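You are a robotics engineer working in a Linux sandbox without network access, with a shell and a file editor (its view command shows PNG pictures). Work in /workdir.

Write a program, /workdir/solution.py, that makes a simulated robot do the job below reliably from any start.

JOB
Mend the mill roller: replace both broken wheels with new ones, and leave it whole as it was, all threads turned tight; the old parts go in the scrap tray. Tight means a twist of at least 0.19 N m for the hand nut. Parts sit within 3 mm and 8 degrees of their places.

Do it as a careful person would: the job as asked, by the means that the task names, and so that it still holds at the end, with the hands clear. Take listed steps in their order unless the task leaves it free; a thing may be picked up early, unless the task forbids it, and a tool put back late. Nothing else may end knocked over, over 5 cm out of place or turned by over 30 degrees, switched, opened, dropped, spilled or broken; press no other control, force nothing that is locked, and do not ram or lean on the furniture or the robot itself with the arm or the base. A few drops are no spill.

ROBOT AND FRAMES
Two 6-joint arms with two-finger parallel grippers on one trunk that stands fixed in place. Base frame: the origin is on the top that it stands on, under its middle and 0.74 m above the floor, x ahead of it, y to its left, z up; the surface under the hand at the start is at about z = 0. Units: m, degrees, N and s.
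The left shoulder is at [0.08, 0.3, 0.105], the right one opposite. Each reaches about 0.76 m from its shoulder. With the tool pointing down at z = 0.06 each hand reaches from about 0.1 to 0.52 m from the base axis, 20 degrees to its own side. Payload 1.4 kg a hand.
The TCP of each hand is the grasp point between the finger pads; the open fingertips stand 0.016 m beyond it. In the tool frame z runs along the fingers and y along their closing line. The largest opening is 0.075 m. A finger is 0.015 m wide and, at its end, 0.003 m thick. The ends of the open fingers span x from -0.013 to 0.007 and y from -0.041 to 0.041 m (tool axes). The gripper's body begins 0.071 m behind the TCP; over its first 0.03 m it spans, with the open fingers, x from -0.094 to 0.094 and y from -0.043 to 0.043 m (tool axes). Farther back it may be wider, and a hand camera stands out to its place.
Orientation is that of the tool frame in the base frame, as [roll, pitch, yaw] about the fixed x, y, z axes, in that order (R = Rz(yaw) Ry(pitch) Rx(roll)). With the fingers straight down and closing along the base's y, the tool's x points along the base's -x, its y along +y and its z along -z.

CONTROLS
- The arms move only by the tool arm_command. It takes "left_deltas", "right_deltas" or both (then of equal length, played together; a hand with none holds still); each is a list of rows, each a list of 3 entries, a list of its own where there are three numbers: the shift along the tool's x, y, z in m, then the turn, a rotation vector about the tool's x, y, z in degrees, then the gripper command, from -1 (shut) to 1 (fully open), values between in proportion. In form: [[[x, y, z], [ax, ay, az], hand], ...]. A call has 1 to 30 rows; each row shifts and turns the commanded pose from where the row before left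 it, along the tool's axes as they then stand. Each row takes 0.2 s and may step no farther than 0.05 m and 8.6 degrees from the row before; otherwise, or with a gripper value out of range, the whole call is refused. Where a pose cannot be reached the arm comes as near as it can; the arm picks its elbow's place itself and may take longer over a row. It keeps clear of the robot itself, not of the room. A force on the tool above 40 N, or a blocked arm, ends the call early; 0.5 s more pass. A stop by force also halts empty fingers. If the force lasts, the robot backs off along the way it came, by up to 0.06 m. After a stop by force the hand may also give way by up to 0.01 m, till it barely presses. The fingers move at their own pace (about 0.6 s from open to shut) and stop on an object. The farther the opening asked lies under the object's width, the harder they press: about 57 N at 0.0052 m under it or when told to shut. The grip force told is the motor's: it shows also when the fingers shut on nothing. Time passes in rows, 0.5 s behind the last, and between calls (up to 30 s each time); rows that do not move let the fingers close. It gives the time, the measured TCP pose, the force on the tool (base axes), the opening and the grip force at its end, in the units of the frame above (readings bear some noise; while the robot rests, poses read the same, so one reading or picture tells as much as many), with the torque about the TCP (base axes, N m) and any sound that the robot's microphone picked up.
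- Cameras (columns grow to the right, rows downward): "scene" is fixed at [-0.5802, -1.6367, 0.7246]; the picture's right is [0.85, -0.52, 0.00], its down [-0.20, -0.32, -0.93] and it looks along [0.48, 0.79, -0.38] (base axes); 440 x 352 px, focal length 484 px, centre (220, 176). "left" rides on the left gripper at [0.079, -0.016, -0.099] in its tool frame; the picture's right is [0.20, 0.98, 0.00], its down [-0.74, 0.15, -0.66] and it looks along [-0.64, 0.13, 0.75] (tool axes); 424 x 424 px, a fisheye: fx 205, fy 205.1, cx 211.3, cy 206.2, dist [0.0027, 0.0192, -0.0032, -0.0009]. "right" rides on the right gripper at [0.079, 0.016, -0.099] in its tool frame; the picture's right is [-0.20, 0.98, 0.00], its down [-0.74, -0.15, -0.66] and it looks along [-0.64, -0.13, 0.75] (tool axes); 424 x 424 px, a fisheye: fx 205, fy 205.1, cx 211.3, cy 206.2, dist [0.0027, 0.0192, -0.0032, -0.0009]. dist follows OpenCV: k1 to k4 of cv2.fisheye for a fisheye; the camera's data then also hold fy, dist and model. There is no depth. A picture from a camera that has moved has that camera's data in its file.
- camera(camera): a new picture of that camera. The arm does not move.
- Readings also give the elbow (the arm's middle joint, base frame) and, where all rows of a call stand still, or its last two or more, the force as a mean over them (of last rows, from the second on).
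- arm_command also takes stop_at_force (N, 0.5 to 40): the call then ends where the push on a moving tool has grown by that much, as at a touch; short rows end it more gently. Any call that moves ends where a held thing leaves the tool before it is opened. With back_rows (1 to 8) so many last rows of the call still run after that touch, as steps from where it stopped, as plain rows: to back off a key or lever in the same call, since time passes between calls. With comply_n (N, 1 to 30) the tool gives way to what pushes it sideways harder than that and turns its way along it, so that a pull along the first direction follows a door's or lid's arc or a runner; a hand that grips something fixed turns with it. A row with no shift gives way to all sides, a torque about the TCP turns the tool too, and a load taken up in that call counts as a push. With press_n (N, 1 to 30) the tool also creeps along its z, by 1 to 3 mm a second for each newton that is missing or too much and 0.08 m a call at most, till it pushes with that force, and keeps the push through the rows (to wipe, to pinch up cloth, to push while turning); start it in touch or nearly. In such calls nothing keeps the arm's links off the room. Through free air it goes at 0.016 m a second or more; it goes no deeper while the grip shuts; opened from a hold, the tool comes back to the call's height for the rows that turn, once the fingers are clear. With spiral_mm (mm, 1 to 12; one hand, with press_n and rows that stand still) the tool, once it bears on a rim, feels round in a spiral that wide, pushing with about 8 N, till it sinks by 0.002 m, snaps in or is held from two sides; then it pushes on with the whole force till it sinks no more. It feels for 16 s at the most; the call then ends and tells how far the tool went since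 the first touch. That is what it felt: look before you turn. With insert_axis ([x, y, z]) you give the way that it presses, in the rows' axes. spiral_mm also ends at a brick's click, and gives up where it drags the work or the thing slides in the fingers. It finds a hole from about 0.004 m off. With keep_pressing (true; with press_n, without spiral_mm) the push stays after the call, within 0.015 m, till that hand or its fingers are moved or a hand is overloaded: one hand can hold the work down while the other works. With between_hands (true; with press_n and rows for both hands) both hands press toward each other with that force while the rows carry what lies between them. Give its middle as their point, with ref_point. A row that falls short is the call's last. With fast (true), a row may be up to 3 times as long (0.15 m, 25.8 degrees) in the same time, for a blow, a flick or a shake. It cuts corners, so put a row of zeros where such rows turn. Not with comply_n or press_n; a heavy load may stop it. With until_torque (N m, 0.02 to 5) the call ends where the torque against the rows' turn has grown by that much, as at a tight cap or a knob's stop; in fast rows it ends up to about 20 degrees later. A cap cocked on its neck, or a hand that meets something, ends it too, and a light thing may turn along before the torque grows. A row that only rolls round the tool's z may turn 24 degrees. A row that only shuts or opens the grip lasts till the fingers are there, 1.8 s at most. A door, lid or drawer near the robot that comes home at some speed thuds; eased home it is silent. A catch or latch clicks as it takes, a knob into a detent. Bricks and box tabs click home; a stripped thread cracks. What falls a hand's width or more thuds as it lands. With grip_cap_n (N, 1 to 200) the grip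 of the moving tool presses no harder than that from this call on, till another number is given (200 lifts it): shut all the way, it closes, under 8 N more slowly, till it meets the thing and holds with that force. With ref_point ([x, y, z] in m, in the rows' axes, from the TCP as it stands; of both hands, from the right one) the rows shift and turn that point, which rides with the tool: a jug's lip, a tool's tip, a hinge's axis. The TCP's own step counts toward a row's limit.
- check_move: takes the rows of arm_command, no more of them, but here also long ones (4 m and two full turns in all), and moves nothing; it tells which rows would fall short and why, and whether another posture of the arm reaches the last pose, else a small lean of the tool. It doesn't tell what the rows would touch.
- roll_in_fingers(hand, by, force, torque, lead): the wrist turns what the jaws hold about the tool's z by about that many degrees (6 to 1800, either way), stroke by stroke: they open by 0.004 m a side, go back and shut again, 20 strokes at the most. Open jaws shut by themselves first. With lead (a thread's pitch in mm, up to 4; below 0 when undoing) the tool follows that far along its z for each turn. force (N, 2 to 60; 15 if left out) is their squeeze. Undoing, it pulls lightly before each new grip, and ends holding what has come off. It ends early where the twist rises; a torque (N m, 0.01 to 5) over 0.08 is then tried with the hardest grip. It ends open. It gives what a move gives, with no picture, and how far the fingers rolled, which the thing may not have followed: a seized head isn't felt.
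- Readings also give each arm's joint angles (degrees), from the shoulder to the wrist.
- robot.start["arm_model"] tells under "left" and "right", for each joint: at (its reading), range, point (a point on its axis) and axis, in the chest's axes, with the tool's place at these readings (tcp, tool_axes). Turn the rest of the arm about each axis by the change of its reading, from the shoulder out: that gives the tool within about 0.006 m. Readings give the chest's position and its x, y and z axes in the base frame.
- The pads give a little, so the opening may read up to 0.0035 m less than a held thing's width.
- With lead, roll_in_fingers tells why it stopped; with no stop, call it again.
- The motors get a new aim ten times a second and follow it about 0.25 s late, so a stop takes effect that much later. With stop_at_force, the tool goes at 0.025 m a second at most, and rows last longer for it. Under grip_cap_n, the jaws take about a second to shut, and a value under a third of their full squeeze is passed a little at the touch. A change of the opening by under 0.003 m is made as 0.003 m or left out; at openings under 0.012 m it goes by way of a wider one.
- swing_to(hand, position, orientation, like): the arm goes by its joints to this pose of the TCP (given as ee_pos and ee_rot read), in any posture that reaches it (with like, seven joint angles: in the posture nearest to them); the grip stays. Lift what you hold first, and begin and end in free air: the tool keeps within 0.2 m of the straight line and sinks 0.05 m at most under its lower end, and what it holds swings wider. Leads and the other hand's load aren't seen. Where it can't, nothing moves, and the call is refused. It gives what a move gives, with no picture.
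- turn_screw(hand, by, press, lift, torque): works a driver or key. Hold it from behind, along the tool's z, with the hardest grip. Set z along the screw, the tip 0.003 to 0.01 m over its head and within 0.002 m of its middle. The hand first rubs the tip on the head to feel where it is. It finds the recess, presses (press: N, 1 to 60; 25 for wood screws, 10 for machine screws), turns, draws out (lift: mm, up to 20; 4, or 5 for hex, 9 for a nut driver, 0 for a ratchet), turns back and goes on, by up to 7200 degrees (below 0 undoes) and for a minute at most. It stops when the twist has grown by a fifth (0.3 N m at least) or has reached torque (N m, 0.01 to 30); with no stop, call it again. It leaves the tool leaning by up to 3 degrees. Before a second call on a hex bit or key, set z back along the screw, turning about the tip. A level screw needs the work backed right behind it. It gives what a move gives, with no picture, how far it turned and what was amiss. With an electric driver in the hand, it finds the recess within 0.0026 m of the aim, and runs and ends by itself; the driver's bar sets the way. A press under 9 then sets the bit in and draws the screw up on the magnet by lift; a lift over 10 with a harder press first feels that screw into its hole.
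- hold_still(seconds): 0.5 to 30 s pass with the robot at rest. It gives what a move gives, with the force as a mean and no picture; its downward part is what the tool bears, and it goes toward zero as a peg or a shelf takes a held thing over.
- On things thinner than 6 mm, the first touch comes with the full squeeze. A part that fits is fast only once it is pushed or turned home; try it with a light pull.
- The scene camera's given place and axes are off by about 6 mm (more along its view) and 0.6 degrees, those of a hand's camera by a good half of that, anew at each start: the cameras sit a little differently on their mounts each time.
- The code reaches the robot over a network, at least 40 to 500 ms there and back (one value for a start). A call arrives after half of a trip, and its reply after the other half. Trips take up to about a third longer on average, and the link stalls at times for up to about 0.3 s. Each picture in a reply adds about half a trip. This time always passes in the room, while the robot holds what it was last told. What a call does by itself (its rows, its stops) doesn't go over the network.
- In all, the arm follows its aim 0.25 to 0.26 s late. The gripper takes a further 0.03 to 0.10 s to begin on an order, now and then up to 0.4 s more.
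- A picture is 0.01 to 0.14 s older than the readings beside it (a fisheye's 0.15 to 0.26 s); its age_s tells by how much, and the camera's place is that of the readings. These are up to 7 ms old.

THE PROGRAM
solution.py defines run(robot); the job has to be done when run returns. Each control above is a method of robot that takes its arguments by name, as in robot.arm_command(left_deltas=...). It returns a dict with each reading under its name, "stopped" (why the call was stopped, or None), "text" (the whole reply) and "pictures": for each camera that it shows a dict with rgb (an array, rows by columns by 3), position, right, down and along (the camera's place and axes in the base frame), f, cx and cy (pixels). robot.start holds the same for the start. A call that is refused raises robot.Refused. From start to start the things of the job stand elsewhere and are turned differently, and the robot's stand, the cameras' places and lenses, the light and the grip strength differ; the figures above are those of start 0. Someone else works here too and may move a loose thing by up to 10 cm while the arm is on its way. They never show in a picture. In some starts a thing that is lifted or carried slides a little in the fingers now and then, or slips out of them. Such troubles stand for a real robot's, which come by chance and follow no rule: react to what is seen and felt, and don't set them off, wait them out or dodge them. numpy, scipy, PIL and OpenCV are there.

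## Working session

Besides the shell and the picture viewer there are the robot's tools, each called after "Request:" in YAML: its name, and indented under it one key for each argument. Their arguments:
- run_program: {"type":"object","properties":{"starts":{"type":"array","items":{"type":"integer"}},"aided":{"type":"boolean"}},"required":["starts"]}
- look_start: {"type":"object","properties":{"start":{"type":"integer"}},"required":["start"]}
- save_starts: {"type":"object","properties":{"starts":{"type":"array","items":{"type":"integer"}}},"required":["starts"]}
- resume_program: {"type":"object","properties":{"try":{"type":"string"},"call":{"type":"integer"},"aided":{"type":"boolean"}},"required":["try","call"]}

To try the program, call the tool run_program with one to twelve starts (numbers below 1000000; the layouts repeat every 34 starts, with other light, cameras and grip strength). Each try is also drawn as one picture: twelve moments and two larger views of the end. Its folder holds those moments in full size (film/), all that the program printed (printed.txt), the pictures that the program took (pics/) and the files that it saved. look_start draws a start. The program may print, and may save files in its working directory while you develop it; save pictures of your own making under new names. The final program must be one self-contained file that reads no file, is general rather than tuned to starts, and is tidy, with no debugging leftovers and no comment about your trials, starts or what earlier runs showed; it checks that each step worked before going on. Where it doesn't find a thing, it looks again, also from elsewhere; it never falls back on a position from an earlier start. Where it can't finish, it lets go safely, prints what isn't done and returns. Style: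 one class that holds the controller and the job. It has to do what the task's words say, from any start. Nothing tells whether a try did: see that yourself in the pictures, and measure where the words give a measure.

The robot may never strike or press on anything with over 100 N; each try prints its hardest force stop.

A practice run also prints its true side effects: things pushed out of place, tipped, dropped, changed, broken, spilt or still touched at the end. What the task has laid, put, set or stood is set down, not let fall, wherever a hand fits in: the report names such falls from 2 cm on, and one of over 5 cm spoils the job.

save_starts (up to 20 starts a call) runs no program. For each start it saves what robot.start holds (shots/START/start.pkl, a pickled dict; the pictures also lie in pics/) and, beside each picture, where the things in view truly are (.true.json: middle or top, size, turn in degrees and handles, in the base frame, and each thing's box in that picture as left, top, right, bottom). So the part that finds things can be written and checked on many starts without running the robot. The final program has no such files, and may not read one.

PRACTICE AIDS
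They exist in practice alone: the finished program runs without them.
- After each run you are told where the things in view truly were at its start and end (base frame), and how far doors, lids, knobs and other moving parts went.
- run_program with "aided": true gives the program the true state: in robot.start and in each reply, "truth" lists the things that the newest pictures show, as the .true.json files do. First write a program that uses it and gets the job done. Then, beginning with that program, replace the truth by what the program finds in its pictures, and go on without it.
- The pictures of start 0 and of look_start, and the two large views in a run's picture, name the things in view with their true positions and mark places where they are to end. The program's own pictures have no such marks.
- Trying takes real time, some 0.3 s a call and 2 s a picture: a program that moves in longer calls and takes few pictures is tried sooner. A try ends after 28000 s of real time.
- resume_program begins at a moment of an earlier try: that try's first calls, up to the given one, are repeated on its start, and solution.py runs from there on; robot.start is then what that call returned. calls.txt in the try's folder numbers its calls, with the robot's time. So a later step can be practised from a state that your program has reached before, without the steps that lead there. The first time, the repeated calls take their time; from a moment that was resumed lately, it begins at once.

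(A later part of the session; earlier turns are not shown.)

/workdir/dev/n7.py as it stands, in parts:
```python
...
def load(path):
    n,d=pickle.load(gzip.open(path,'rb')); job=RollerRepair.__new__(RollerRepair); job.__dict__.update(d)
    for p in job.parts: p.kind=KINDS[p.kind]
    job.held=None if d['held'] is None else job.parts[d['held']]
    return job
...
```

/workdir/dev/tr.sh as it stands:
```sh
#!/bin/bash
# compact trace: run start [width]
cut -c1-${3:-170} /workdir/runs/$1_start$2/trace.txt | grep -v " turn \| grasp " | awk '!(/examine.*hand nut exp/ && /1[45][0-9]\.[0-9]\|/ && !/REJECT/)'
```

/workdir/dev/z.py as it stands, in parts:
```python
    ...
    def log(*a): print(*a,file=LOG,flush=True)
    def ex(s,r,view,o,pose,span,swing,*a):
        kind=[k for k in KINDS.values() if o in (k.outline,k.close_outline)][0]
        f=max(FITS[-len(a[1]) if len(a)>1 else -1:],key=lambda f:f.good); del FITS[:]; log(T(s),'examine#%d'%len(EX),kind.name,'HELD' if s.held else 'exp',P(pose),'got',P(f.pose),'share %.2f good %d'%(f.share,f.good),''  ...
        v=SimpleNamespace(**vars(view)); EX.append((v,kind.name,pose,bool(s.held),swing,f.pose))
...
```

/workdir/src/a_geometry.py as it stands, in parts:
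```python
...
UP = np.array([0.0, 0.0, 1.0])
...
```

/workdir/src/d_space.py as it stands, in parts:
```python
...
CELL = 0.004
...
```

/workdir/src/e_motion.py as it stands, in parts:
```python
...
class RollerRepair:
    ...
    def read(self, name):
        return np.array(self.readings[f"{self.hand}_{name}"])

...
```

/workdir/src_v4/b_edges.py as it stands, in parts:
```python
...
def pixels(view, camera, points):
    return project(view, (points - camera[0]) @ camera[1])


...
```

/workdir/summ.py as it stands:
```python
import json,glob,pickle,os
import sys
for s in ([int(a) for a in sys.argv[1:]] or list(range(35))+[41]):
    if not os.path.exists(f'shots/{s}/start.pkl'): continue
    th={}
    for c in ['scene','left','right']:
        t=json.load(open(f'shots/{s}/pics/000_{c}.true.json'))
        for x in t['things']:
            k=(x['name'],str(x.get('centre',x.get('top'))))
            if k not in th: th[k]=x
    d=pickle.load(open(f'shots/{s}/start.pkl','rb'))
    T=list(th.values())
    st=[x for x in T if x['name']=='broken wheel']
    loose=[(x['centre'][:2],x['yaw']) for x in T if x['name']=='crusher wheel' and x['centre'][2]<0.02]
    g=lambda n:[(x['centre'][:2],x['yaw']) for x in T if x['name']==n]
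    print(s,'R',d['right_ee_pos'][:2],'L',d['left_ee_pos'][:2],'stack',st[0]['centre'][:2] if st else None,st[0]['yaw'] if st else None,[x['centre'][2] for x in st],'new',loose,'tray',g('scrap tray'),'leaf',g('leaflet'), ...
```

```bash
cd /workdir && dev/tr.sh 026 46 190 | sed -n '/== mount hand nut/,$p' | head -70
```

```text
 398  752s == mount hand nut 0
 401  757s examine#35 hand nut exp (132.5 -30.1 0.0|-68.4 t0.0) got (131.5 -31.9 -0.3|-68.4 t0.8) share 0.92 good 61 
 403  760s examine#36 hand nut exp (131.5 -31.9 -0.3|-68.4 t0.0) got (132.4 -32.2 0.2|-68.3 t0.4) share 0.89 good 59 
 408  767s take gap 47.0 at (132.4 -32.2 0.2|-68.3 t0.0) hold [ 2.93  0.   19.27]
 409  769s SLIP hand nut (133.7 -29.7 58.0|-68.2 t0.0)
 409  769s TROUBLE the hand nut slipped out of the fingers
 409  769s == mount hand nut 0
 412  773s find hand nut (117.2 -95.1 0.0|0.0 t0.0)
 415  778s examine#37 hand nut exp (115.4 -97.7 0.0|0.0 t0.0) got (117.1 -93.3 -11.3|28.6 t0.4) share 0.58 good 46 
 417  781s examine#38 hand nut exp (117.1 -93.3 -11.3|28.6 t0.0) got (119.1 -95.0 -12.4|27.8 t1.4) share 0.69 good 46 
 418  784s STOP stopped in row 4 (right hand): the force on the tool passed its limit at 49 N (the readings are from after the (116.9 -96.9 18.0|-79.3 t164.9)
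 418  784s TROUBLE stopped in row 4 (right hand): the force on the tool passed its limit at 49 N (the readings are from after the stop); the commanded pose is now the measured one
 418  784s == mount hand nut 0
 421  787s examine#39 hand nut exp (119.1 -95.0 -12.4|27.8 t0.0) got (118.3 -92.6 -12.9|27.7 t0.3) share 0.76 good 59 
 423  790s examine#40 hand nut exp (118.3 -92.6 -12.9|27.7 t0.0) got (118.4 -93.3 -12.6|28.4 t0.4) share 0.75 good 58 
 425  793s STOP stopped in row 2 (right hand): the force on the tool passed its limit at 56 N (the readings are from after the (114.2 -102.0 17.8|-116.2 t169.8)
 425  793s TROUBLE stopped in row 2 (right hand): the force on the tool passed its limit at 56 N (the readings are from after the stop); the commanded pose is now the measured one
 425  793s == mount hand nut 0
 428  797s examine#41 hand nut exp (118.4 -93.3 -12.6|28.4 t0.0) got (116.5 -92.6 -13.1|28.5 t0.7) share 0.63 good 41 
 430  800s examine#42 hand nut exp (116.5 -92.6 -13.1|28.5 t0.0) got (117.3 -92.5 -13.1|29.1 t0.9) share 0.60 good 40 
 432  803s STOP stopped in row 2 (right hand): the force on the tool passed its limit at 58 N (the readings are from after the (116.6 -93.0 17.6|-151.5 t170.3)
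 432  803s TROUBLE stopped in row 2 (right hand): the force on the tool passed its limit at 58 N (the readings are from after the stop); the commanded pose is now the measured one
 432  803s == mount hand nut 0
 435  806s examine#43 hand nut exp (117.3 -92.5 -13.1|29.1 t0.0) got (115.3 -93.2 -14.0|28.5 t1.7) share 0.76 good 50 
 437  808s examine#44 hand nut exp (115.3 -93.2 -14.0|28.5 t0.0) got (117.0 -93.2 -14.1|27.2 t0.3) share 0.75 good 49 
 438  811s STOP stopped in row 4 (right hand): the force on the tool passed its limit at 48 N (the readings are from after the (113.4 -96.1 18.0|-150.5 t155.4)
 438  811s TROUBLE stopped in row 4 (right hand): the force on the tool passed its limit at 48 N (the readings are from after the stop); the commanded pose is now the measured one
 438  811s == mount hand nut 0
 441  816s examine#45 hand nut exp (117.0 -93.2 -14.1|27.2 t0.0) got (118.2 -89.1 -16.6|26.0 t0.6) share 0.53 good 34 
 443  818s examine#46 hand nut exp (118.2 -89.1 -16.6|26.0 t0.0) got (119.9 -87.6 -18.2|27.6 t0.6) share 0.41 good 28 REJECT
 443  818s TROUBLE the hand nut is not where it was
 443  818s == mount hand nut 0
 446  823s find hand nut (120.1 -98.3 0.0|0.0 t0.0)
 449  828s examine#47 hand nut exp (117.8 -98.6 0.0|0.0 t0.0) got (119.0 -94.6 -9.1|28.4 t1.2) share 0.66 good 42 
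 451  834s examine#48 hand nut exp (119.0 -94.6 -9.1|28.4 t0.0) got (116.8 -92.2 -11.9|27.9 t0.6) share 0.77 good 60 
 453  837s STOP stopped in row 2 (right hand): the force on the tool passed its limit at 57 N (the readings are from after the (106.8 -92.0 18.0|172.9 t169.8)
 453  837s TROUBLE stopped in row 2 (right hand): the force on the tool passed its limit at 57 N (the readings are from after the stop); the commanded pose is now the measured one
 453  837s == mount hand nut 0
 456  843s examine#49 hand nut exp (116.8 -92.2 -11.9|27.9 t0.0) got (118.4 -92.7 -12.2|27.7 t0.2) share 0.67 good 46 
 458  848s examine#50 hand nut exp (118.4 -92.7 -12.2|27.7 t0.0) got (114.6 -93.5 -14.4|30.6 t1.5) share 0.48 good 32 REJECT
 458  848s TROUBLE the hand nut is not where it was
 458  848s == mount hand nut 0
 461  854s find hand nut (116.1 -98.2 0.0|0.0 t0.0)
 464  858s examine#51 hand nut exp (117.6 -98.5 0.0|0.0 t0.0) got (120.0 -99.1 -3.7|25.7 t0.1) share 0.41 good 26 REJECT
 464  858s TROUBLE the hand nut is not where it was
 464  858s == mount hand nut 0
 479  880s survey tray (205.7 -444.7 0.0|90.0 t0.0)
 491  901s survey tray (201.9 -444.7 0.0|90.0 t0.0)
 491  901s find hand nut (119.8 -88.9 0.0|0.0 t0.0)
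 494  908s examine#52 hand nut exp (116.1 -96.0 0.0|0.0 t0.0) got (118.0 -92.8 -9.3|26.2 t0.2) share 0.39 good 31 REJECT
 494  908s TROUBLE the hand nut is not where it was
 494  908s == mount hand nut 0
 509  931s survey tray (203.6 -444.7 0.0|90.0 t0.0)
 521  953s survey tray (201.9 -444.8 0.0|90.0 t0.0)
 521  953s find hand nut (119.6 -88.8 0.0|0.0 t0.0)
 524  959s examine#53 hand nut exp (116.2 -96.0 0.0|0.0 t0.0) got (117.8 -93.5 -11.2|27.8 t0.9) share 0.65 good 52 
 526  963s examine#54 hand nut exp (117.8 -93.5 -11.2|27.8 t0.0) got (118.4 -94.0 -10.9|28.0 t0.4) share 0.72 good 48 
 528  966s STOP stopped in row 2 (right hand): the force on the tool passed its limit at 45 N (the readings are from after the (116.1 -91.1 17.2|-80.6 t179.6)
 528  966s TROUBLE stopped in row 2 (right hand): the force on the tool passed its limit at 45 N (the readings are from after the stop); the commanded pose is now the measured one
 528  966s == mount hand nut 0
 531  972s examine#55 hand nut exp (118.4 -94.0 -10.9|28.0 t0.0) got (111.7 -96.9 -10.9|26.9 t0.4) share 0.42 good 27 REJECT
 531  972s examine#56 hand nut exp (106.2 -98.9 0.0|0.0 t0.0) got (110.8 -96.9 -2.8|25.0 t1.1) share 0.58 good 37 
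 533  979s examine#57 hand nut exp (110.8 -96.9 -2.8|25.0 t0.0) got (118.5 -95.9 -3.1|32.6 t1.2) share 0.41 good 28 REJECT
 533  979s TROUBLE the hand nut is not where it was
```

```bash
cd /workdir && dev/tr.sh 026 109 170 | grep -v "press\|examine" | head -90
```

```text
  30   47s calibrate True right (120.5 -202.6 0.0|89.5 t0.0) [-0.   0.1  0.1 -0.5  1.   0.3  0.   0.   1.4  0.2 -1.  -0.2 -1.6  1.4  0.6  0.2 -0.2  0.4 -0.1 -0.1 -0.3]
  42   68s survey tray (84.7 -499.8 0.0|90.0 t0.0)
  43   69s find new wheel (172.7 202.8 0.0|0.0 t0.0)
  44   71s find new wheel (64.7 -82.6 0.0|0.0 t0.0)
  44   71s == remove hand nut 0
  44   71s nut range 25 [-27.5  22.5]
 301  475s nut free
 301  475s take gap 47.1 at (118.6 -205.8 164.6|-134.7 t1.2) hold [ 4.73  0.   19.33]
 302  477s SLIP hand nut (120.1 -199.1 185.4|-135.1 t10.2)
 302  477s TROUBLE the hand nut slipped out of the fingers
 302  477s == remove hand nut 0
 305  481s on shaft hand nut (122.0 -202.4 154.1|75.5 t0.0)
 305  481s find hand nut (122.0 -202.4 154.1|75.5 t0.0)
 305  481s nut range 25 [-27.5  22.5]
 330  519s nut free
 330  519s take gap 47.1 at (118.7 -204.3 162.1|-169.8 t1.4) hold [-6.03  0.   24.8 ]
 331  521s SLIP hand nut (111.6 -199.4 183.1|-170.4 t11.5)
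 331  521s TROUBLE the hand nut slipped out of the fingers
 331  521s == remove hand nut 0
 334  525s on shaft hand nut (120.7 -201.7 154.6|100.2 t0.0)
 334  525s find hand nut (120.7 -201.7 154.6|100.2 t0.0)
 334  525s nut range 25 [-27.5  22.5]
 493  763s nut free
 493  763s take gap 47.1 at (118.7 -202.8 162.4|44.7 t0.3) hold [-5.91  0.   24.57]
 500  778s == remove gear 1
 508  793s take gap 55.2 at (119.2 -202.7 133.0|89.5 t0.0) hold [ 2.74  0.   20.66]
 516  808s == remove spacer 2
 524  822s take gap 28.8 at (119.2 -202.7 123.0|89.5 t0.0) hold [ 1.94 -0.   20.07]
 531  836s == remove broken wheel 3
 541  853s take gap 30.9 at (119.2 -202.7 109.3|89.5 t0.0) hold [ 3.41 -0.   24.5 ]
 549  874s == remove spacer 4
 558  893s take gap 28.8 at (119.2 -202.7 96.5|89.5 t0.0) hold [ 1.7   0.   19.74]
 565  908s == remove broken wheel 5
 574  926s take gap 30.6 at (119.2 -202.7 83.0|89.5 t0.0) hold [ 2.46 -0.   24.38]
 582  945s == mount new wheel 6
 595  973s take gap 30.6 at (168.4 202.7 -9.1|40.0 t0.0) hold [ 2.59  0.   24.98]
 604  993s == mount new wheel 6
 615 1010s TROUBLE the arm does not get to a pose
 615 1010s == mount new wheel 6
 622 1022s TROUBLE the arm does not get to a pose
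 622 1022s == mount new wheel 6
 633 1042s take gap 30.6 at (248.6 32.1 -4.3|35.8 t0.0) hold [ 3.11  0.   24.24]
 647 1069s == mount spacer 4
 655 1083s take gap 28.8 at (381.0 -183.8 -6.2|52.4 t0.0) hold [ 1.84  0.   19.68]
 667 1107s == mount new wheel 7
 676 1123s take gap 30.9 at (62.4 -81.1 1.6|1.0 t0.0) hold [ 2.91  0.   24.6 ]
 691 1148s == mount spacer 2
 701 1164s take gap 28.8 at (268.6 -53.2 -5.0|91.5 t0.0) hold [ 3.23 -0.   20.82]
 712 1185s == mount gear 1
 721 1200s take gap 55.2 at (164.2 -16.5 -2.7|98.1 t0.0) hold [ 1.86  0.   20.35]
 732 1221s == mount hand nut 0
 742 1237s take gap 47.1 at (290.5 -136.5 -3.4|13.9 t0.0) hold [-3.3   0.   25.17]
 755 1260s nut range 25 [-27.5  22.5]
```

View /workdir/runs/026_start46/film.png

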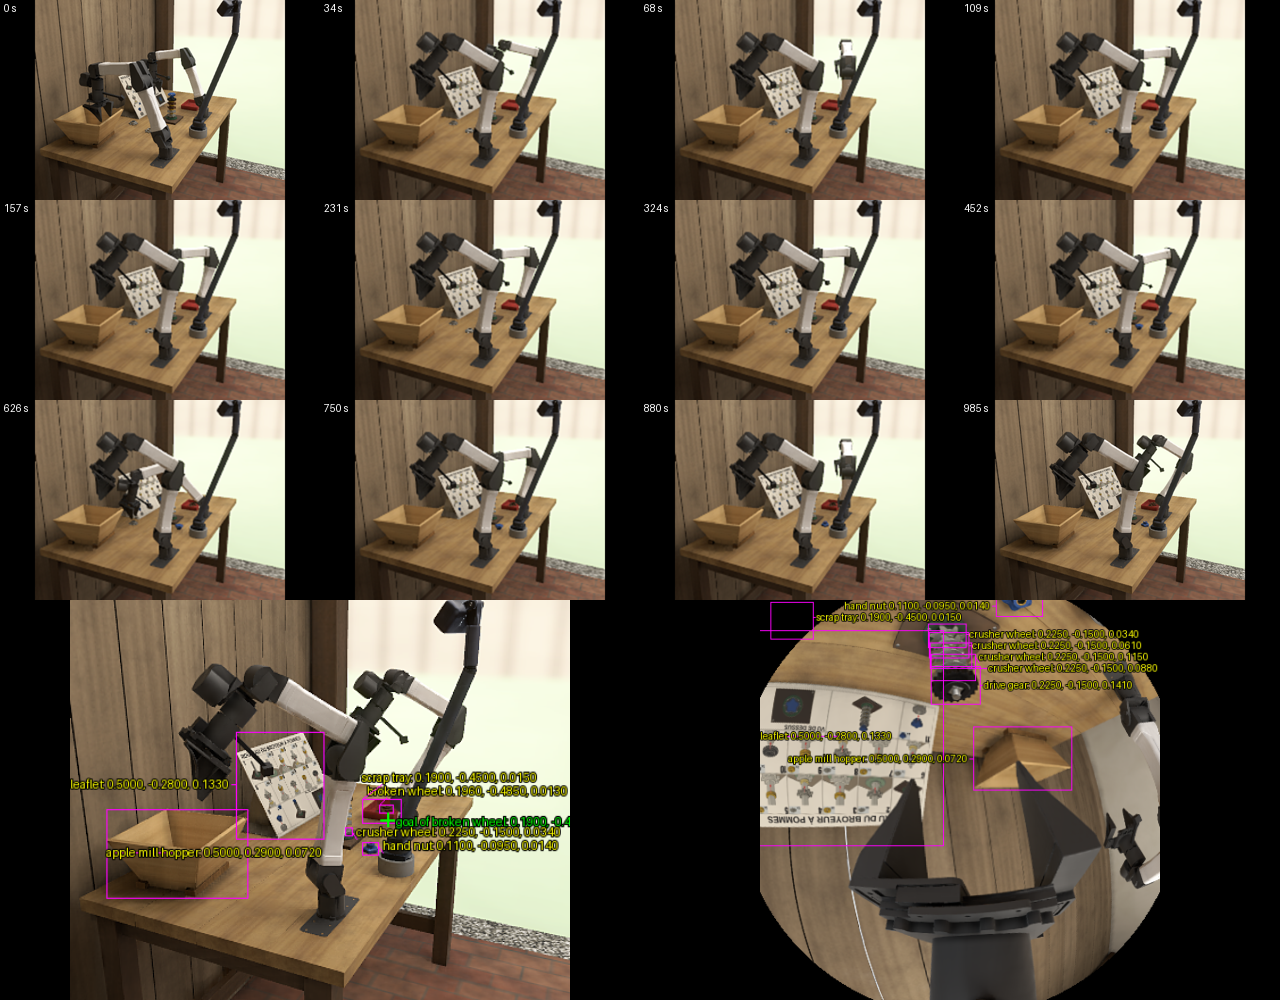

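```bash
cd /workdir && cat dev/exv.py; cat dev/lg.py; ls runs/026_start46/pics | tail -20; python3 - <<'EOF'
import pickle,cv2,numpy as np,sys
exec(open('/workdir/dev/off.py').read().split("if __name__")[0])
EX=pickle.load(open('/workdir/runs/026_start46/ex.pkl','rb'))
ims=[]
for i in (35,36,37,38,40,46):
    v,k,pose,held,sw,got=EX[i]
    c=pixels(v,v.camera,got[0]+0.02*UP).astype(int)
    im=cv2.copyMakeBorder(v.rgb,60,60,60,60,0)[c[1]:c[1]+120,c[0]:c[0]+120]
    ims.append(cv2.resize(im,None,fx=3.4,fy=3.4,interpolation=cv2.INTER_CUBIC))
cv2.imwrite('/workdir/pics/nut46.png',np.vstack([np.hstack(ims[:3]),np.hstack(ims[3:])])[...,::-1])
EOF
```

```text
import sys; sys.path.insert(0,'/workdir/dev')
from lib import *
KINDS={k.name:k for k in (NEW_WHEEL,OLD_WHEEL,RING,DRIVE_GEAR,HAND_NUT)}
def loadex(run): return pickle.load(open(glob.glob(f'/workdir/runs/{run}*/ex.pkl')[0],'rb'))
def tile(v,kind,pose,label='',half=55,scale=4):
    fit=fit_pose(v,v.camera,kind.outline,pose,[1e-3]*6,v.usable,(2,))
    im=overlay(v,compose(invert(pose),v.camera),fit.matches[0],scale,half)
    cv2.putText(im,label,(4,16),0,0.55,(255,255,255),2); return im
def sheet(ims,cols,path):
    ims=list(ims)+[0*ims[0]]*(-len(ims)%cols)
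    cv2.imwrite(path,np.vstack([np.hstack(ims[i:i+cols]) for i in range(0,len(ims),cols)])[...,::-1])
if __name__=='__main__':
    EX=loadex(sys.argv[1]); ids=[int(a) for a in sys.argv[2:]]
    sheet([tile(EX[i][0],KINDS[EX[i][1]],EX[i][5],str(i)) for i in ids],3,'/workdir/pics/ex.png')
def ckz(run,name='end'):
    import gzip
    return SimpleNamespace(**pickle.load(gzip.open(glob.glob(f'/workdir/runs/{run}*/ck_{name}.pkz')[0],'rb'))[1])
import pickle,sys,numpy as np
run,st,a,b=sys.argv[1],sys.argv[2],int(sys.argv[3]),int(sys.argv[4])
L=pickle.load(open(f'/workdir/runs/{run}_start{st}/log.pkl','rb'))
np.set_printoptions(precision=1,suppress=True,linewidth=200)
for d in L[1:]:
    if not a<=d['n']<=b: continue
    name,k=d['call']
    if name!='arm_command': print(d['n'],name); continue
    h='left' if 'left_deltas' in k else 'right'; R=k[h+'_deltas']
    print(d['n'],'%.1f'%d['time_s'],len(R),'rows d',np.sum([r[0] for r in R],0)*1e3,'p',np.array(d[h+'_ee_pos'])*1e3,'F',np.array(d[h+'_force']),'Tz %.2f'%d[h+'_ft_torque'][2],'gap %.1f g %.0f'%(d[h+'_finger_gap']*1e3,d[h+'_grasp_force']),*[f'{x}={y}' for x,y in k.items() if 'deltas' not in x and 'axis' not in x],(d['stopped'] or '')[28:70])
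566_right.json
566_right.png
568_right.json
568_right.png
570_right.json
570_right.png
572_right.json
572_right.png
574_right.json
574_right.png
576_right.json
576_right.png
579_right.json
579_right.png
581_right.json
581_right.png
586_right.json
586_right.png
589_right.json
589_right.png
```

View /workdir/pics/nut46.png

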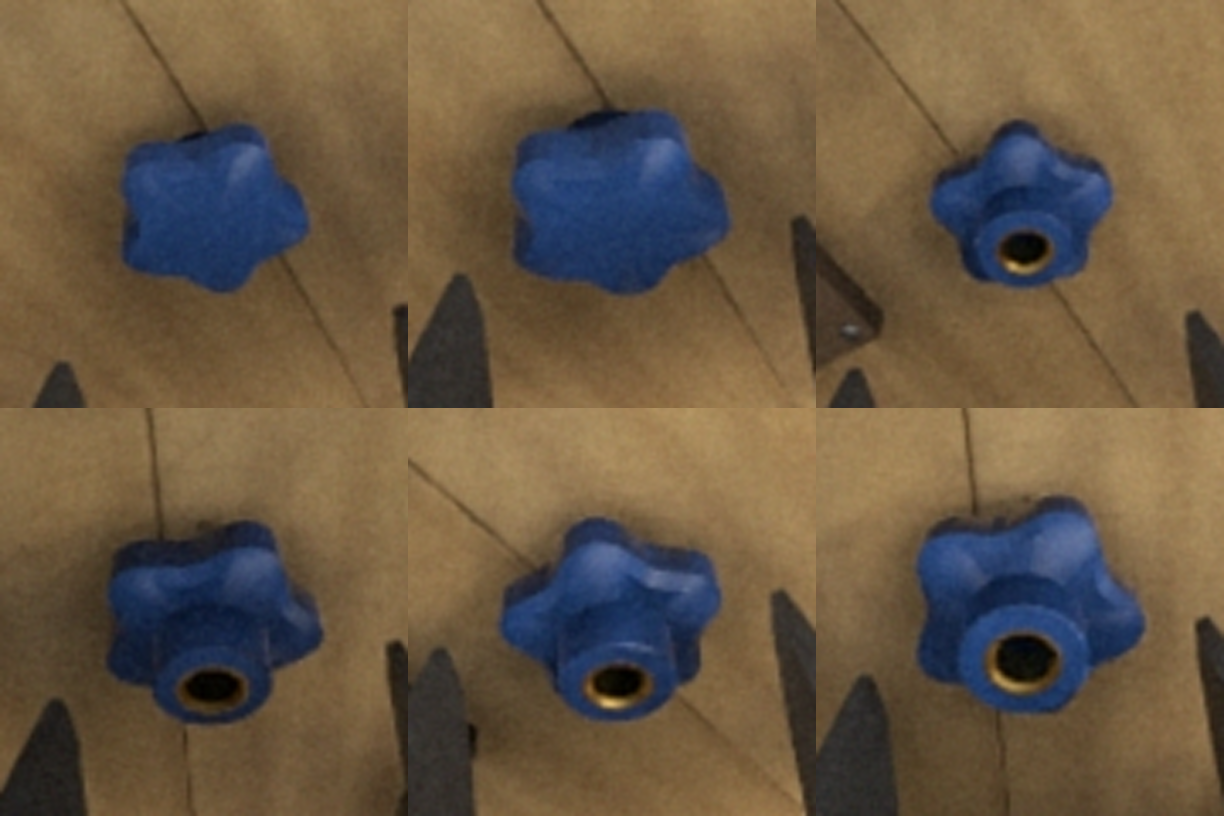

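```bash
cd /workdir && for f in runs/02[0-6]_start*/trace.txt; do grep -A6 "SLIP" $f | grep "SLIP\| find\|on shaft" | sed "s#^#$(echo $f | cut -d/ -f2) #" | cut -c1-110; done; dev/tr.sh 026 109 170 | sed -n '/ 582 /,/ 647 /p'; python3 dev/lg.py 026 109 596 626 | cut -c1-170
```

```text
024_start10  199  361s SLIP broken wheel (201.5 -147.0 168.8|90.6 t0.9)
024_start10  214  378s find broken wheel (185.0 -536.9 0.0|0.0 t0.0)
024_start16  281  545s SLIP new wheel (159.1 -53.8 44.8|-31.4 t0.5)
024_start16  284  550s find new wheel (164.7 -54.2 0.0|0.0 t0.0)
024_start18  216  390s SLIP gear (364.1 -156.7 78.3|111.7 t0.4)
024_start18  219  394s find gear (378.2 -161.9 0.0|0.0 t0.0)
024_start18  229  409s SLIP gear (379.0 -161.7 55.5|18.3 t0.1)
024_start18  232  413s find gear (374.7 -161.8 0.0|0.0 t0.0)
024_start18  249  438s SLIP gear (365.0 -223.1 52.6|19.6 t0.3)
024_start18  252  442s find gear (362.5 -224.9 0.0|0.0 t0.0)
024_start18  408  714s SLIP new wheel (267.0 -35.7 52.1|6.0 t0.1)
024_start18  411  718s find new wheel (259.9 -32.8 0.0|0.0 t0.0)
024_start32  205  406s SLIP gear (221.5 -195.7 169.1|-89.1 t0.6)
024_start32  220  428s find gear (673.0 167.0 0.0|0.0 t0.0)
026_start109  302  477s SLIP hand nut (120.1 -199.1 185.4|-135.1 t10.2)
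026_start109  305  481s on shaft hand nut (122.0 -202.4 154.1|75.5 t0.0)
026_start109  305  481s find hand nut (122.0 -202.4 154.1|75.5 t0.0)
026_start109  331  521s SLIP hand nut (111.6 -199.4 183.1|-170.4 t11.5)
026_start109  334  525s on shaft hand nut (120.7 -201.7 154.6|100.2 t0.0)
026_start109  334  525s find hand nut (120.7 -201.7 154.6|100.2 t0.0)
026_start46  409  769s SLIP hand nut (133.7 -29.7 58.0|-68.2 t0.0)
026_start46  412  773s find hand nut (117.2 -95.1 0.0|0.0 t0.0)
 582  945s == mount new wheel 6
 586  959s examine#61 new wheel exp (159.9 194.0 0.0|0.0 t0.0) got (168.6 202.9 -10.1|40.5 t1.6) share 0.85 good 87 
 588  962s examine#62 new wheel exp (168.6 202.9 -10.1|40.5 t0.0) got (168.4 202.7 -10.1|40.0 t1.5) share 0.90 good 83 
 594  971s press (2,) {'rows': 5}  [0.3 0.1 0.5]
 595  973s take gap 30.6 at (168.4 202.7 -9.1|40.0 t0.0) hold [ 2.59  0.   24.98]
 598  980s examine#63 new wheel HELD (121.3 -196.7 173.6|-0.7 t12.0) got (123.8 -195.3 170.3|-0.7 t10.6) share 0.78 good 87 
 602  990s press (4,) {} (249.7 30.1 -4.5|35.5 t0.2) [-1.1 -0.7  0.1]
 604  993s == mount new wheel 6
 607  997s examine#64 new wheel exp (249.7 30.1 0.0|35.5 t0.0) got (249.4 28.4 -4.8|35.8 t1.1) share 0.90 good 92 
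 609 1000s examine#65 new wheel exp (249.4 28.4 -4.8|35.8 t0.0) got (249.5 28.5 -5.3|36.1 t1.1) share 0.94 good 90 
 615 1010s TROUBLE the arm does not get to a pose
 615 1010s == mount new wheel 6
 618 1015s examine#66 new wheel exp (249.5 28.5 -5.3|36.1 t0.0) got (251.2 28.0 -6.0|36.1 t0.8) share 0.94 good 97 
 620 1018s examine#67 new wheel exp (251.2 28.0 -6.0|36.1 t0.0) got (250.2 26.9 -6.5|35.8 t1.3) share 0.96 good 95 
 622 1022s TROUBLE the arm does not get to a pose
 622 1022s == mount new wheel 6
 625 1029s examine#68 new wheel exp (250.2 26.9 -6.5|35.8 t0.0) got (249.2 32.4 -5.6|36.0 t0.4) share 0.94 good 99 
 627 1032s examine#69 new wheel exp (249.2 32.4 -5.6|36.0 t0.0) got (248.6 32.1 -5.4|35.8 t0.7) share 0.94 good 92 
 632 1040s press (2,) {'rows': 5}  [-0.2 -1.2  0.4]
 633 1042s take gap 30.6 at (248.6 32.1 -4.3|35.8 t0.0) hold [ 3.11  0.   24.24]
 636 1049s examine#70 new wheel HELD (120.7 -196.2 172.9|90.0 t12.2) got (121.9 -195.5 172.2|88.9 t11.9) share 0.76 good 84 
 643 1060s press (6,) {'rows': 10} (119.8 -202.6 142.2|89.1 t0.5) [-0.4  0.8  2.1]
 645 1064s press (6,) {} (119.1 -202.5 80.2|89.8 t0.1) [ 0.2 -0.9  6.6]
 647 1069s == mount spacer 4
596 974.8 7 rows d [-20.1   1.1 -55.3] p [165.1 202.2  91.6] F [-0.2 -4.5 -1.1] Tz 0.01 gap 30.6 g 34 
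597 980.3 21 rows d [ 303.6 -152.8 -262. ] p [ 115.2 -200.8  198.7] F [ 1.4 -1.1 -0.8] Tz 0.04 gap 30.6 g 34 
598 camera
599 985.6 16 rows d [-193.8   17.5  206.3] p [248.2  24.3  97.3] F [-0.8 -1.3 -0.1] Tz -0.02 gap 30.6 g 34 
600 camera
601 988.0 5 rows d [16.2  1.4 49. ] p [247.2  30.6  46.9] F [0.1 1.  0.6] Tz 0.02 gap 30.6 g 35 
602 990.4 8 rows d [0. 0. 0.] p [247.2  30.9  32.4] F [-1.1 -0.7  0.1] Tz 0.02 gap 30.6 g 34 press_n=4 
603 991.8 2 rows d [0. 0. 0.] p [247.6  31.5  32.7] F [1.3 0.4 1.3] Tz -0.01 gap 44.7 g 0 grip_cap_n=200 
604 993.2 3 rows d [-18.5   1.1 -46.8] p [247.6  30.9  80.8] F [ 0.9  1.7 -0.9] Tz -0.01 gap 44.7 g 0 
605 994.7 2 rows d [0. 0. 0.] p [247.8  31.3  82. ] F [1.3 3.  0.7] Tz 0.01 gap 49.5 g 0 grip_cap_n=200 
606 997.0 4 rows d [ -6.1  -0.4 -10.4] p [249.5  32.1  94.8] F [-1.8 -3.  -0.9] Tz -0.04 gap 49.5 g 0 
607 camera
608 1000.0 4 rows d [10.7 -0.8 34.2] p [249.1  30.9  59.9] F [-0.2  0.6  1.6] Tz -0.03 gap 49.5 g 0 
609 camera
610 1002.2 4 rows d [ 5.9 -0.2 26.5] p [258.9  49.6  46.3] F [-3.7 -8.  20.8] Tz -0.06 gap 49.5 g 0 
611 1003.5 2 rows d [22.7  1.7  5.4] p [256.7  47.4  38.8] F [-3.1 -5.5 24.8] Tz -0.04 gap 49.5 g 0 
612 1004.7 2 rows d [17.2  0.8 -0.3] p [255.1  43.9  38. ] F [-4.4 -5.7 30.6] Tz 0.01 gap 49.8 g 1 
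613 1006.0 2 rows d [13.3  0.7  0.6] p [240.8  36.3  35.4] F [-12.9 -10.9  35.2] Tz 0.40 gap 50.4 g 5 
614 1008.2 7 rows d [-14.2  -7.6 -51.7] p [236.7  -3.9  67.5] F [-1.5 -2.9 -1.7] Tz 0.02 gap 49.5 g 0 
615 1010.4 6 rows d [14.2  7.9 51.6] p [226.5 -11.4  18.3] F [2.2 1.6 9.2] Tz -0.10 gap 49.5 g 0 
616 1011.7 2 rows d [0. 0. 0.] p [226.6 -11.4  18.3] F [ 0.9  1.6 10.1] Tz -0.03 gap 49.5 g 0 grip_cap_n=200 
617 1015.3 9 rows d [-51.7  -5.5 -62.8] p [249.5  30.1  85.5] F [-0.3  0.2  0.9] Tz 0.00 gap 49.5 g 0 
618 camera
619 1018.4 3 rows d [ 6.5 -2.7 27. ] p [255.2  37.1  63.9] F [-3.1 -2.8 12.6] Tz -0.07 gap 49.5 g 0 
620 camera
621 1020.6 4 rows d [16.6  2.9 28.6] p [266.5  53.9  45.8] F [-5.6 -8.2 25.6] Tz -0.14 gap 49.5 g 0 
622 1022.2 3 rows d [-16.3  -2.7 -28.8] p [251.7  32.4  56.5] F [-0.6 -1.4 -1.1] Tz 0.06 gap 49.5 g 0 
623 1023.5 2 rows d [0. 0. 0.] p [251.7  32.3  56.5] F [-0.8 -2.3 -0.7] Tz 0.02 gap 49.5 g 0 grip_cap_n=200 
624 1028.8 17 rows d [  9.8  59.9 -34.5] p [247.5  34.1  87.6] F [ 0.2 -1.8 -0.5] Tz 0.01 gap 49.5 g 0 
625 camera
626 1032.1 4 rows d [ 9.4  3.9 28.3] p [246.   39.3  58.8] F [-0.1 -0.3  1.1] Tz 0.00 gap 49.5 g 0 
```

```bash
cd /workdir && dev/tr.sh 026 51 170 | grep -B6 -A8 "reached" | cut -c1-150; dev/tr.sh 026 44 170 | grep -B6 -A8 "TROUBLE" | cut -c1-150; cat dev/rep.py; sed -n 1,60p dev/lib.py
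```

```text
 305  558s examine#24 spacer exp (282.4 302.1 -2.8|107.6 t0.0) got (281.8 302.1 -1.5|104.7 t0.5) share 0.86 good 65 
 310  565s take gap 28.9 at (281.8 302.1 -1.5|104.7 t0.0) hold [ 0.93  0.   20.41]
 313  571s examine#25 spacer HELD (191.6 160.8 172.9|45.1 t0.1) got (192.8 159.4 172.6|48.8 t1.5) share 0.84 good 52 
 319  580s press (6,) {'rows': 10} (193.1 158.8 139.7|44.4 t0.2) [ 2.  -1.4  1.9]
 321  584s press (6,) {} (193.3 159.7 93.9|44.6 t0.6) [ 2.1 -0.9  8.2]
 323  587s == mount new wheel 7
 324  588s TROUBLE the new wheel can't be reached
 324  588s == mount new wheel 7
 337  607s survey tray (434.9 344.5 0.0|45.0 t0.0)
 337  607s find new wheel (-275.7 -284.3 0.0|0.0 t0.0)
 338  608s TROUBLE the new wheel can't be reached
 338  608s == mount new wheel 7
 351  625s survey tray (434.4 344.0 0.0|45.0 t0.0)
 351  625s find new wheel (166.9 -67.9 0.0|0.0 t0.0)
 354  631s examine#26 new wheel exp (165.0 -65.8 0.0|0.0 t0.0) got (165.3 -68.6 -5.5|-45.9 t1.0) share 1.00 good 104 
 356  634s examine#27 new wheel exp (165.3 -68.6 -5.5|-45.9 t0.0) got (165.5 -68.7 -5.1|-46.0 t0.4) share 0.98 good 99 
 362  642s press (2,) {'rows': 5}  [-0.3 -2.6  4.3]
 363  644s take gap 30.3 at (165.5 -68.7 -2.7|-46.0 t0.0) hold [ 2.45  0.   24.58]
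 366  652s examine#28 new wheel HELD (191.7 160.9 171.0|-44.9 t0.1) got (191.5 160.9 168.2|-45.3 t1.4) share 0.84 good 97 
 271  524s examine#21 spacer HELD (203.3 -149.6 169.8|90.0 t0.4) got (204.5 -148.3 168.7|89.6 t1.3) share 0.83 good 50 
 276  532s press (6,) {'rows': 10} (203.0 -151.9 130.8|90.1 t0.7) [1.5 0.4 2.2]
 278  536s press (6,) {} (202.2 -151.7 96.7|89.9 t0.8) [-0.3 -3.3  7.4]
 280  538s == mount new wheel 7
 283  544s examine#22 new wheel exp (97.8 -43.2 0.0|0.0 t0.0) got (98.3 -37.3 -2.1|-13.6 t0.2) share 0.95 good 99 
 285  548s examine#23 new wheel exp (98.3 -37.3 -2.1|-13.6 t0.0) got (91.6 -38.0 -3.8|-8.5 t0.1) share 0.07 good 7 REJECT
 285  548s TROUBLE the new wheel is not where it was
 285  548s == mount new wheel 7
 288  552s find new wheel (67.6 27.4 0.0|0.0 t0.0)
 291  558s examine#24 new wheel exp (70.1 27.6 0.0|0.0 t0.0) got (74.1 31.8 -1.9|-13.7 t0.6) share 0.98 good 95 
 293  561s examine#25 new wheel exp (74.1 31.8 -1.9|-13.7 t0.0) got (73.0 31.8 -1.9|-13.6 t0.3) share 0.96 good 87 
 299  569s press (2,) {'rows': 5}  [0.6 3.  4.4]
 300  570s take gap 30.7 at (73.0 31.8 0.5|-13.6 t0.0) hold [ 5.26 -0.   24.74]
 303  579s examine#26 new wheel HELD (200.6 -150.3 170.0|-179.6 t0.7) got (199.6 -150.9 168.0|179.8 t3.1) share 0.70 good 79 
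 308  587s press (6,) {'rows': 10} (203.7 -149.8 125.0|180.0 t0.4) [ 1.9 -0.1  1.7]
from exv import *
run,n=sys.argv[1],int(sys.argv[2])
L=pickle.load(open(glob.glob(f'/workdir/runs/{run}/log.pkl')[0],'rb')); C=ckz(run); h=C.hand
i=[d.get('n') for d in L].index(n); p=rp([d for d in L[:i] if h+'_ee_pos' in d][-1],h)
print([ (k,str(v)[:150]) for k,v in L[i].items() if 'reach' in k or 'stop' in k])
for s,a,g in L[i]['call'][1][h+'_deltas']:
    p=compose(p,(np.array(s),turn(a))); q=joint_angles(h,p); t=true_tool(h,q,C.arms[h].error)
    P=t[0]+BODY_SPHERES[:,:3]@t[1].T; cam=compose(t,C.arms[h].mount)[0]; S,E,W,_=arm_chain(h,q)
    B=[block(C.roller,0.012,STUD_TOP),block(C.roller,0.029,0.08)]
    c=p[0]+SELF_SPHERES[:,:3]*[1,INWARD[h],1]@p[1].T
    own=(np.linalg.norm(c-np.linspace(S,E,14)[:,None],axis=-1)-SELF_SPHERES[:,3]).min()
    print((t[0]/MM).round(),q.round(),'body %.0f cam %.0f own %.0f'%((block_distances(P,B)-BODY_SPHERES[:,3]).min()/MM,block_distances(cam[None],B)[0]/MM-22,own/MM),'axis in tool',(compose(invert(t),(C.roller[0]+STUD_TOP*UP,np.eye(3)))[0]/MM).round())
t=true_tool(h,joint_angles(h,rp(L[i],h)),C.arms[h].error); print('ended',t[0]/MM,joint_angles(h,rp(L[i],h)).round(),[(compose(invert(t),(C.roller[0]+z*UP,np.eye(3)))[0]/MM).round() for z in (0.08,STUD_TOP)])
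import glob,pickle,sys
for _f in sorted(glob.glob('/workdir/src/[abcd]*_*.py')): exec(open(_f).read())
from mont import load,shots,montage
np.set_printoptions(precision=4,suppress=True,linewidth=170)
def rp(d,h): return np.array(d[h+'_ee_pos']),Rotation.from_euler('xyz',d[h+'_ee_rot'],degrees=True).as_matrix()
def cp(p): return np.array(p['position']),Rotation.from_matrix(np.stack([p['right'],p['down'],p['along']],1)).as_matrix()
def mkview(log,d,h,p):
    mount=compose(invert(rp(log[0],h)),cp(log[0]['pictures'][h]))
    v=SimpleNamespace(rgb=np.asarray(p['rgb'],np.float32),dist=np.array(p['dist']),centre=np.array([p['cx'],p['cy']]),focal=np.array([p['f'],p['fy']]),hand=h,gap=d[h+'_finger_gap'],mount=mount,d=d)
    v.q=joint_angles(h,compose(cp(p),invert(mount)))
    yy,xx=np.mgrid[:424,:424]; v.lens=(np.hypot(xx-211.5,yy-211.5)<222)&(xx>3)&(yy>3)&(xx<420)&(yy<420)
    return v
def camera(v,e): return compose(true_tool(v.hand,v.q,e),nudged(v.mount,np.r_[v.mount[1].T@e[11:14],e[14:17]]))
def truth(d):
    T=d['truth']; return T['things'] if isinstance(T,dict) else T
def gam(im,g=0.6): return (255*(np.clip(im,0,255)/255.)**g).astype(np.uint8)
def overlay(v,cam,m,scale=4,half=60,g=0.7,centre=None):
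    uv=pixels(v,cam,m.points); c=(uv.mean(0) if centre is None else np.array(centre)).astype(int); x0,y0=np.clip(c-half,0,424-2*half)
    im=cv2.resize(gam(v.rgb[y0:y0+2*half,x0:x0+2*half],g),None,fx=scale,fy=scale,interpolation=cv2.INTER_CUBIC)
    e=misfit(v,cam,m) if hasattr(m,'uv') else np.zeros(len(uv)); W=m.weights if hasattr(m,'uv') else np.ones(len(uv))
    for p,a,w in zip(uv,e,W):
        q=(p-[x0,y0]+.5)*scale-.5; cv2.circle(im,tuple(np.rint(q).astype(int).tolist()),1,(255,255,0) if w==0 else (0,255,255) if abs(a)<.7 else (255,0,0),-1)
    return im
def virt(v,cam,target,half,n=400,up=(0,0,1),g=0.7):
    z=np.array(target)-cam[0]; z/=np.linalg.norm(z); x=np.cross(z,up); x/=np.linalg.norm(x); y=np.cross(z,x)
    a=(np.arange(n)-n/2+0.5)*2*half/n
    uv=pixels(v,cam,np.array(target)+a[None,:,None]*x+a[:,None,None]*y).astype(np.float32)
    return gam(cv2.remap(v.rgb,uv[...,0],uv[...,1],cv2.INTER_CUBIC),g)
def ortho(v,cam,c,half,n=400,g=0.7):
    a=(np.arange(n)-n/2+0.5)*2*half/n
    uv=pixels(v,cam,np.array(c)+a[None,:,None]*[1,0,0]+a[:,None,None]*[0,-1,0]).astype(np.float32)
    return gam(cv2.remap(v.rgb,uv[...,0],uv[...,1],cv2.INTER_CUBIC),g)
_y,_x=np.mgrid[:424,:424]; LENS=(np.hypot(_x-211.5,_y-211.5)<222)&(_x>3)&(_y>3)&(_x<420)&(_y<420)
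def ck(run,name='end'): return SimpleNamespace(**pickle.load(open(glob.glob(f'/workdir/runs/{run}*/ck_{name}.pkl')[0],'rb'))[1])
def extra(run): return pickle.load(open(glob.glob(f'/workdir/runs/{run}*/extra.pkl')[0],'rb'))
def shapefit(sights,x0,sp,reaches=(4,3,2,2)):
    """sights: (view, cam(x), outline(eye,x)); outline may change with x; keeps the sample count fixed by using index masks"""
    from scipy.optimize import least_squares
    x=np.array(x0,float); sp=np.array(sp,float)
    for re in reaches:
        M=[]
        for v,cam,o in sights:
            eye=cam(x)[0]; ol=o(eye,x); idx=np.arange(len(ol.points)); ol2=SimpleNamespace(**vars(ol)); ol2.tags=idx
            m=match_edges(v,cam(x),ol2,re,LENS); M.append((m,eye,len(idx)))
        def res(y):
            out=[]
            for (v,cam,o),(m,eye,n) in zip(sights,M):
                ol=o(eye,y); P=ol.points[m.tags] if len(ol.points)==n else m.points
                out.append(((pixels(v,cam(y),P)-m.uv)*m.normals).sum(1)*np.sqrt(m.weights))
            return np.r_[np.concatenate(out),0.3*(y-x0)/sp]
        r=least_squares(res,x,loss='cauchy',f_scale=0.2*re,x_scale=sp,diff_step=None); x=r.x
    e=res(x)[:-len(x)]
    return x,np.median(np.abs(e)),(np.abs(e)<.5).mean(),[m for m,_,_ in M]
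```

```bash
cd /workdir && ls runs/026_start109/ck* ; cat > dev/chv.py <<'EOF'
import sys
exec(open('/workdir/dev/n7.py').read().split("\nif __name__")[0])
def chart_image(job,marks=()):
    c=job.chart
    t=c.tint; g=np.exp(t[...,2]+np.log(130)); rgb=np.dstack([g*np.exp(t[...,0]+job.wood[0]),g,g*np.exp(t[...,1]+job.wood[1])]).clip(0,255)*c.seen[...,None]
    a=rgb.astype(np.uint8); b=a.copy()
    b[(c.bare==0)&c.seen]=(0,160,255); b[c.open==0]=(255,0,0)
    out=[]
    for im in (a,b):
        im=cv2.resize(im[::-1,::-1],None,fx=2,fy=2,interpolation=cv2.INTER_NEAREST).copy()
        for m in marks:
            i=(len(c.seen)-1-(np.array(m[:2])-c.cells[0,0,:2])/CELL)*2
            cv2.circle(im,(int(i[1]),int(i[0])),4,(0,255,0),-1)
        out.append(im)
    return np.hstack(out)
if __name__=='__main__':
    job=load(sys.argv[1]); cv2.imwrite('/workdir/pics/chart.png',chart_image(job,eval(sys.argv[2]) if len(sys.argv)>2 else ())[...,::-1])
EOF
python3 dev/chv.py runs/026_start109/ck_mount6_604.pkz "[(0.398,0.24),(0.25,0.03)]"; python3 - <<'EOF'
import json,glob
for f in glob.glob('/workdir/shots/41/pics/*true.json')[:3]:
    d=json.load(open(f)); T=d['things'] if isinstance(d,dict) else d
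    for t in T:
        if any(k in t.get('name','') for k in ('hopper','leaflet')): print(t)
EOF
ls runs/026_start109/pics | grep -n "^6[3-9][0-9]_right.png" | tr '\n' ' '
```

```text
runs/026_start109/ck_end.pkz
runs/026_start109/ck_mount0_732.pkz
runs/026_start109/ck_mount1_712.pkz
runs/026_start109/ck_mount2_691.pkz
runs/026_start109/ck_mount4_647.pkz
runs/026_start109/ck_mount6_582.pkz
runs/026_start109/ck_mount6_604.pkz
runs/026_start109/ck_mount6_615.pkz
runs/026_start109/ck_mount6_622.pkz
runs/026_start109/ck_mount7_667.pkz
runs/026_start109/ck_remove0_302.pkz
runs/026_start109/ck_remove0_331.pkz
runs/026_start109/ck_remove0_44.pkz
runs/026_start109/ck_remove1_500.pkz
runs/026_start109/ck_remove2_516.pkz
runs/026_start109/ck_remove3_531.pkz
runs/026_start109/ck_remove4_549.pkz
runs/026_start109/ck_remove5_565.pkz
{'name': 'apple mill hopper', 'centre': [0.398, 0.24, 0.072], 'size': [0.264, 0.264, 0.143], 'yaw': -82.0, 'tilt': 0, 'foot_top_z': [0.0, 0.143], 'box': [0, 136, 95, 260]}
{'name': 'leaflet', 'centre': [0.336, -0.543, 0.133], 'size': [0.42, 0.193, 0.265], 'yaw': -76.0, 'tilt': 0, 'foot_top_z': [0.0, 0.265], 'box': [246, 32, 373, 186]}
{'name': 'apple mill hopper', 'centre': [0.398, 0.24, 0.072], 'size': [0.264, 0.264, 0.143], 'yaw': -82.0, 'tilt': 0, 'foot_top_z': [0.0, 0.143]}
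{'name': 'leaflet', 'centre': [0.336, -0.543, 0.133], 'size': [0.42, 0.193, 0.265], 'yaw': -76.0, 'tilt': 0, 'foot_top_z': [0.0, 0.265], 'box': [-25, -32, 204, 285]}
{'name': 'apple mill hopper', 'centre': [0.398, 0.24, 0.072], 'size': [0.264, 0.264, 0.143], 'yaw': -82.0, 'tilt': 0, 'foot_top_z': [0.0, 0.143], 'box': [-22, 18, 445, 266]}
{'name': 'leaflet', 'centre': [0.336, -0.543, 0.133], 'size': [0.42, 0.193, 0.265], 'yaw': -76.0, 'tilt': 0, 'foot_top_z': [0.0, 0.265]}
232:635_right.png 234:644_right.png 236:646_right.png 238:656_right.png 240:658_right.png 242:665_right.png 244:667_right.png 246:677_right.png 248:679_right.png 250:684_right.png 252:686_right.png 254:695_right.png 
```

View /workdir/pics/chart.png

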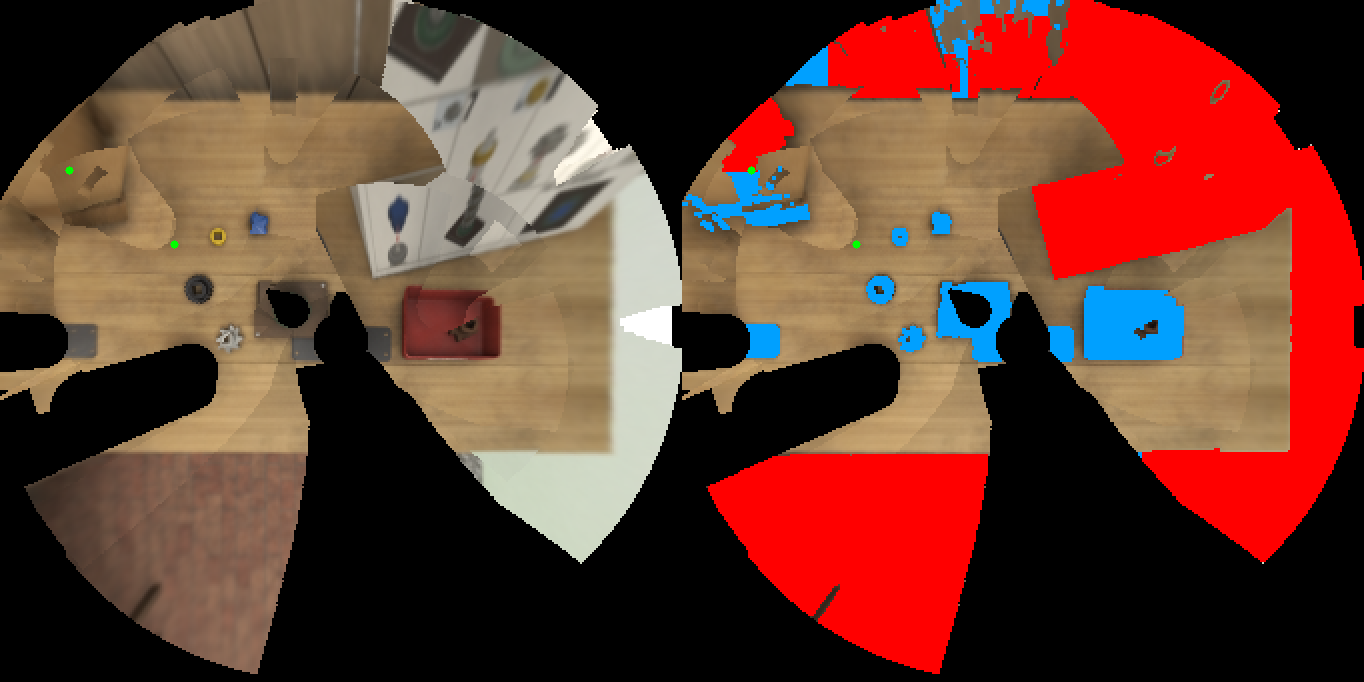

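```bash
cd /workdir && cat > dev/hv.py <<'EOF'
import sys,cv2,numpy as np,glob,json
ims=[]
for run in sys.argv[1:]:
    fs=sorted(glob.glob(f'/workdir/runs/{run}/pics/*_right.png'))[:22]
    best=[]
    for f in fs[1:]:
        j=json.load(open(f[:-3]+'json')); d=np.array([0.47,0.25,0.1])-j['position']; d/=np.linalg.norm(d)
        best.append((-d@j['along'],f))
    f=sorted(best)[0][1]; print(f); ims.append(cv2.imread(f))
cv2.imwrite('/workdir/pics/hop.png',np.vstack([np.hstack(ims[:3]),np.hstack(ims[3:6])]))
EOF
python3 dev/hv.py 026_start109 026_start44 026_start66 026_start39 026_start60 026_start61
```

```text
/workdir/runs/026_start109/pics/018_right.png
/workdir/runs/026_start44/pics/037_right.png
/workdir/runs/026_start66/pics/036_right.png
/workdir/runs/026_start39/pics/036_right.png
/workdir/runs/026_start60/pics/036_right.png
/workdir/runs/026_start61/pics/037_right.png
```

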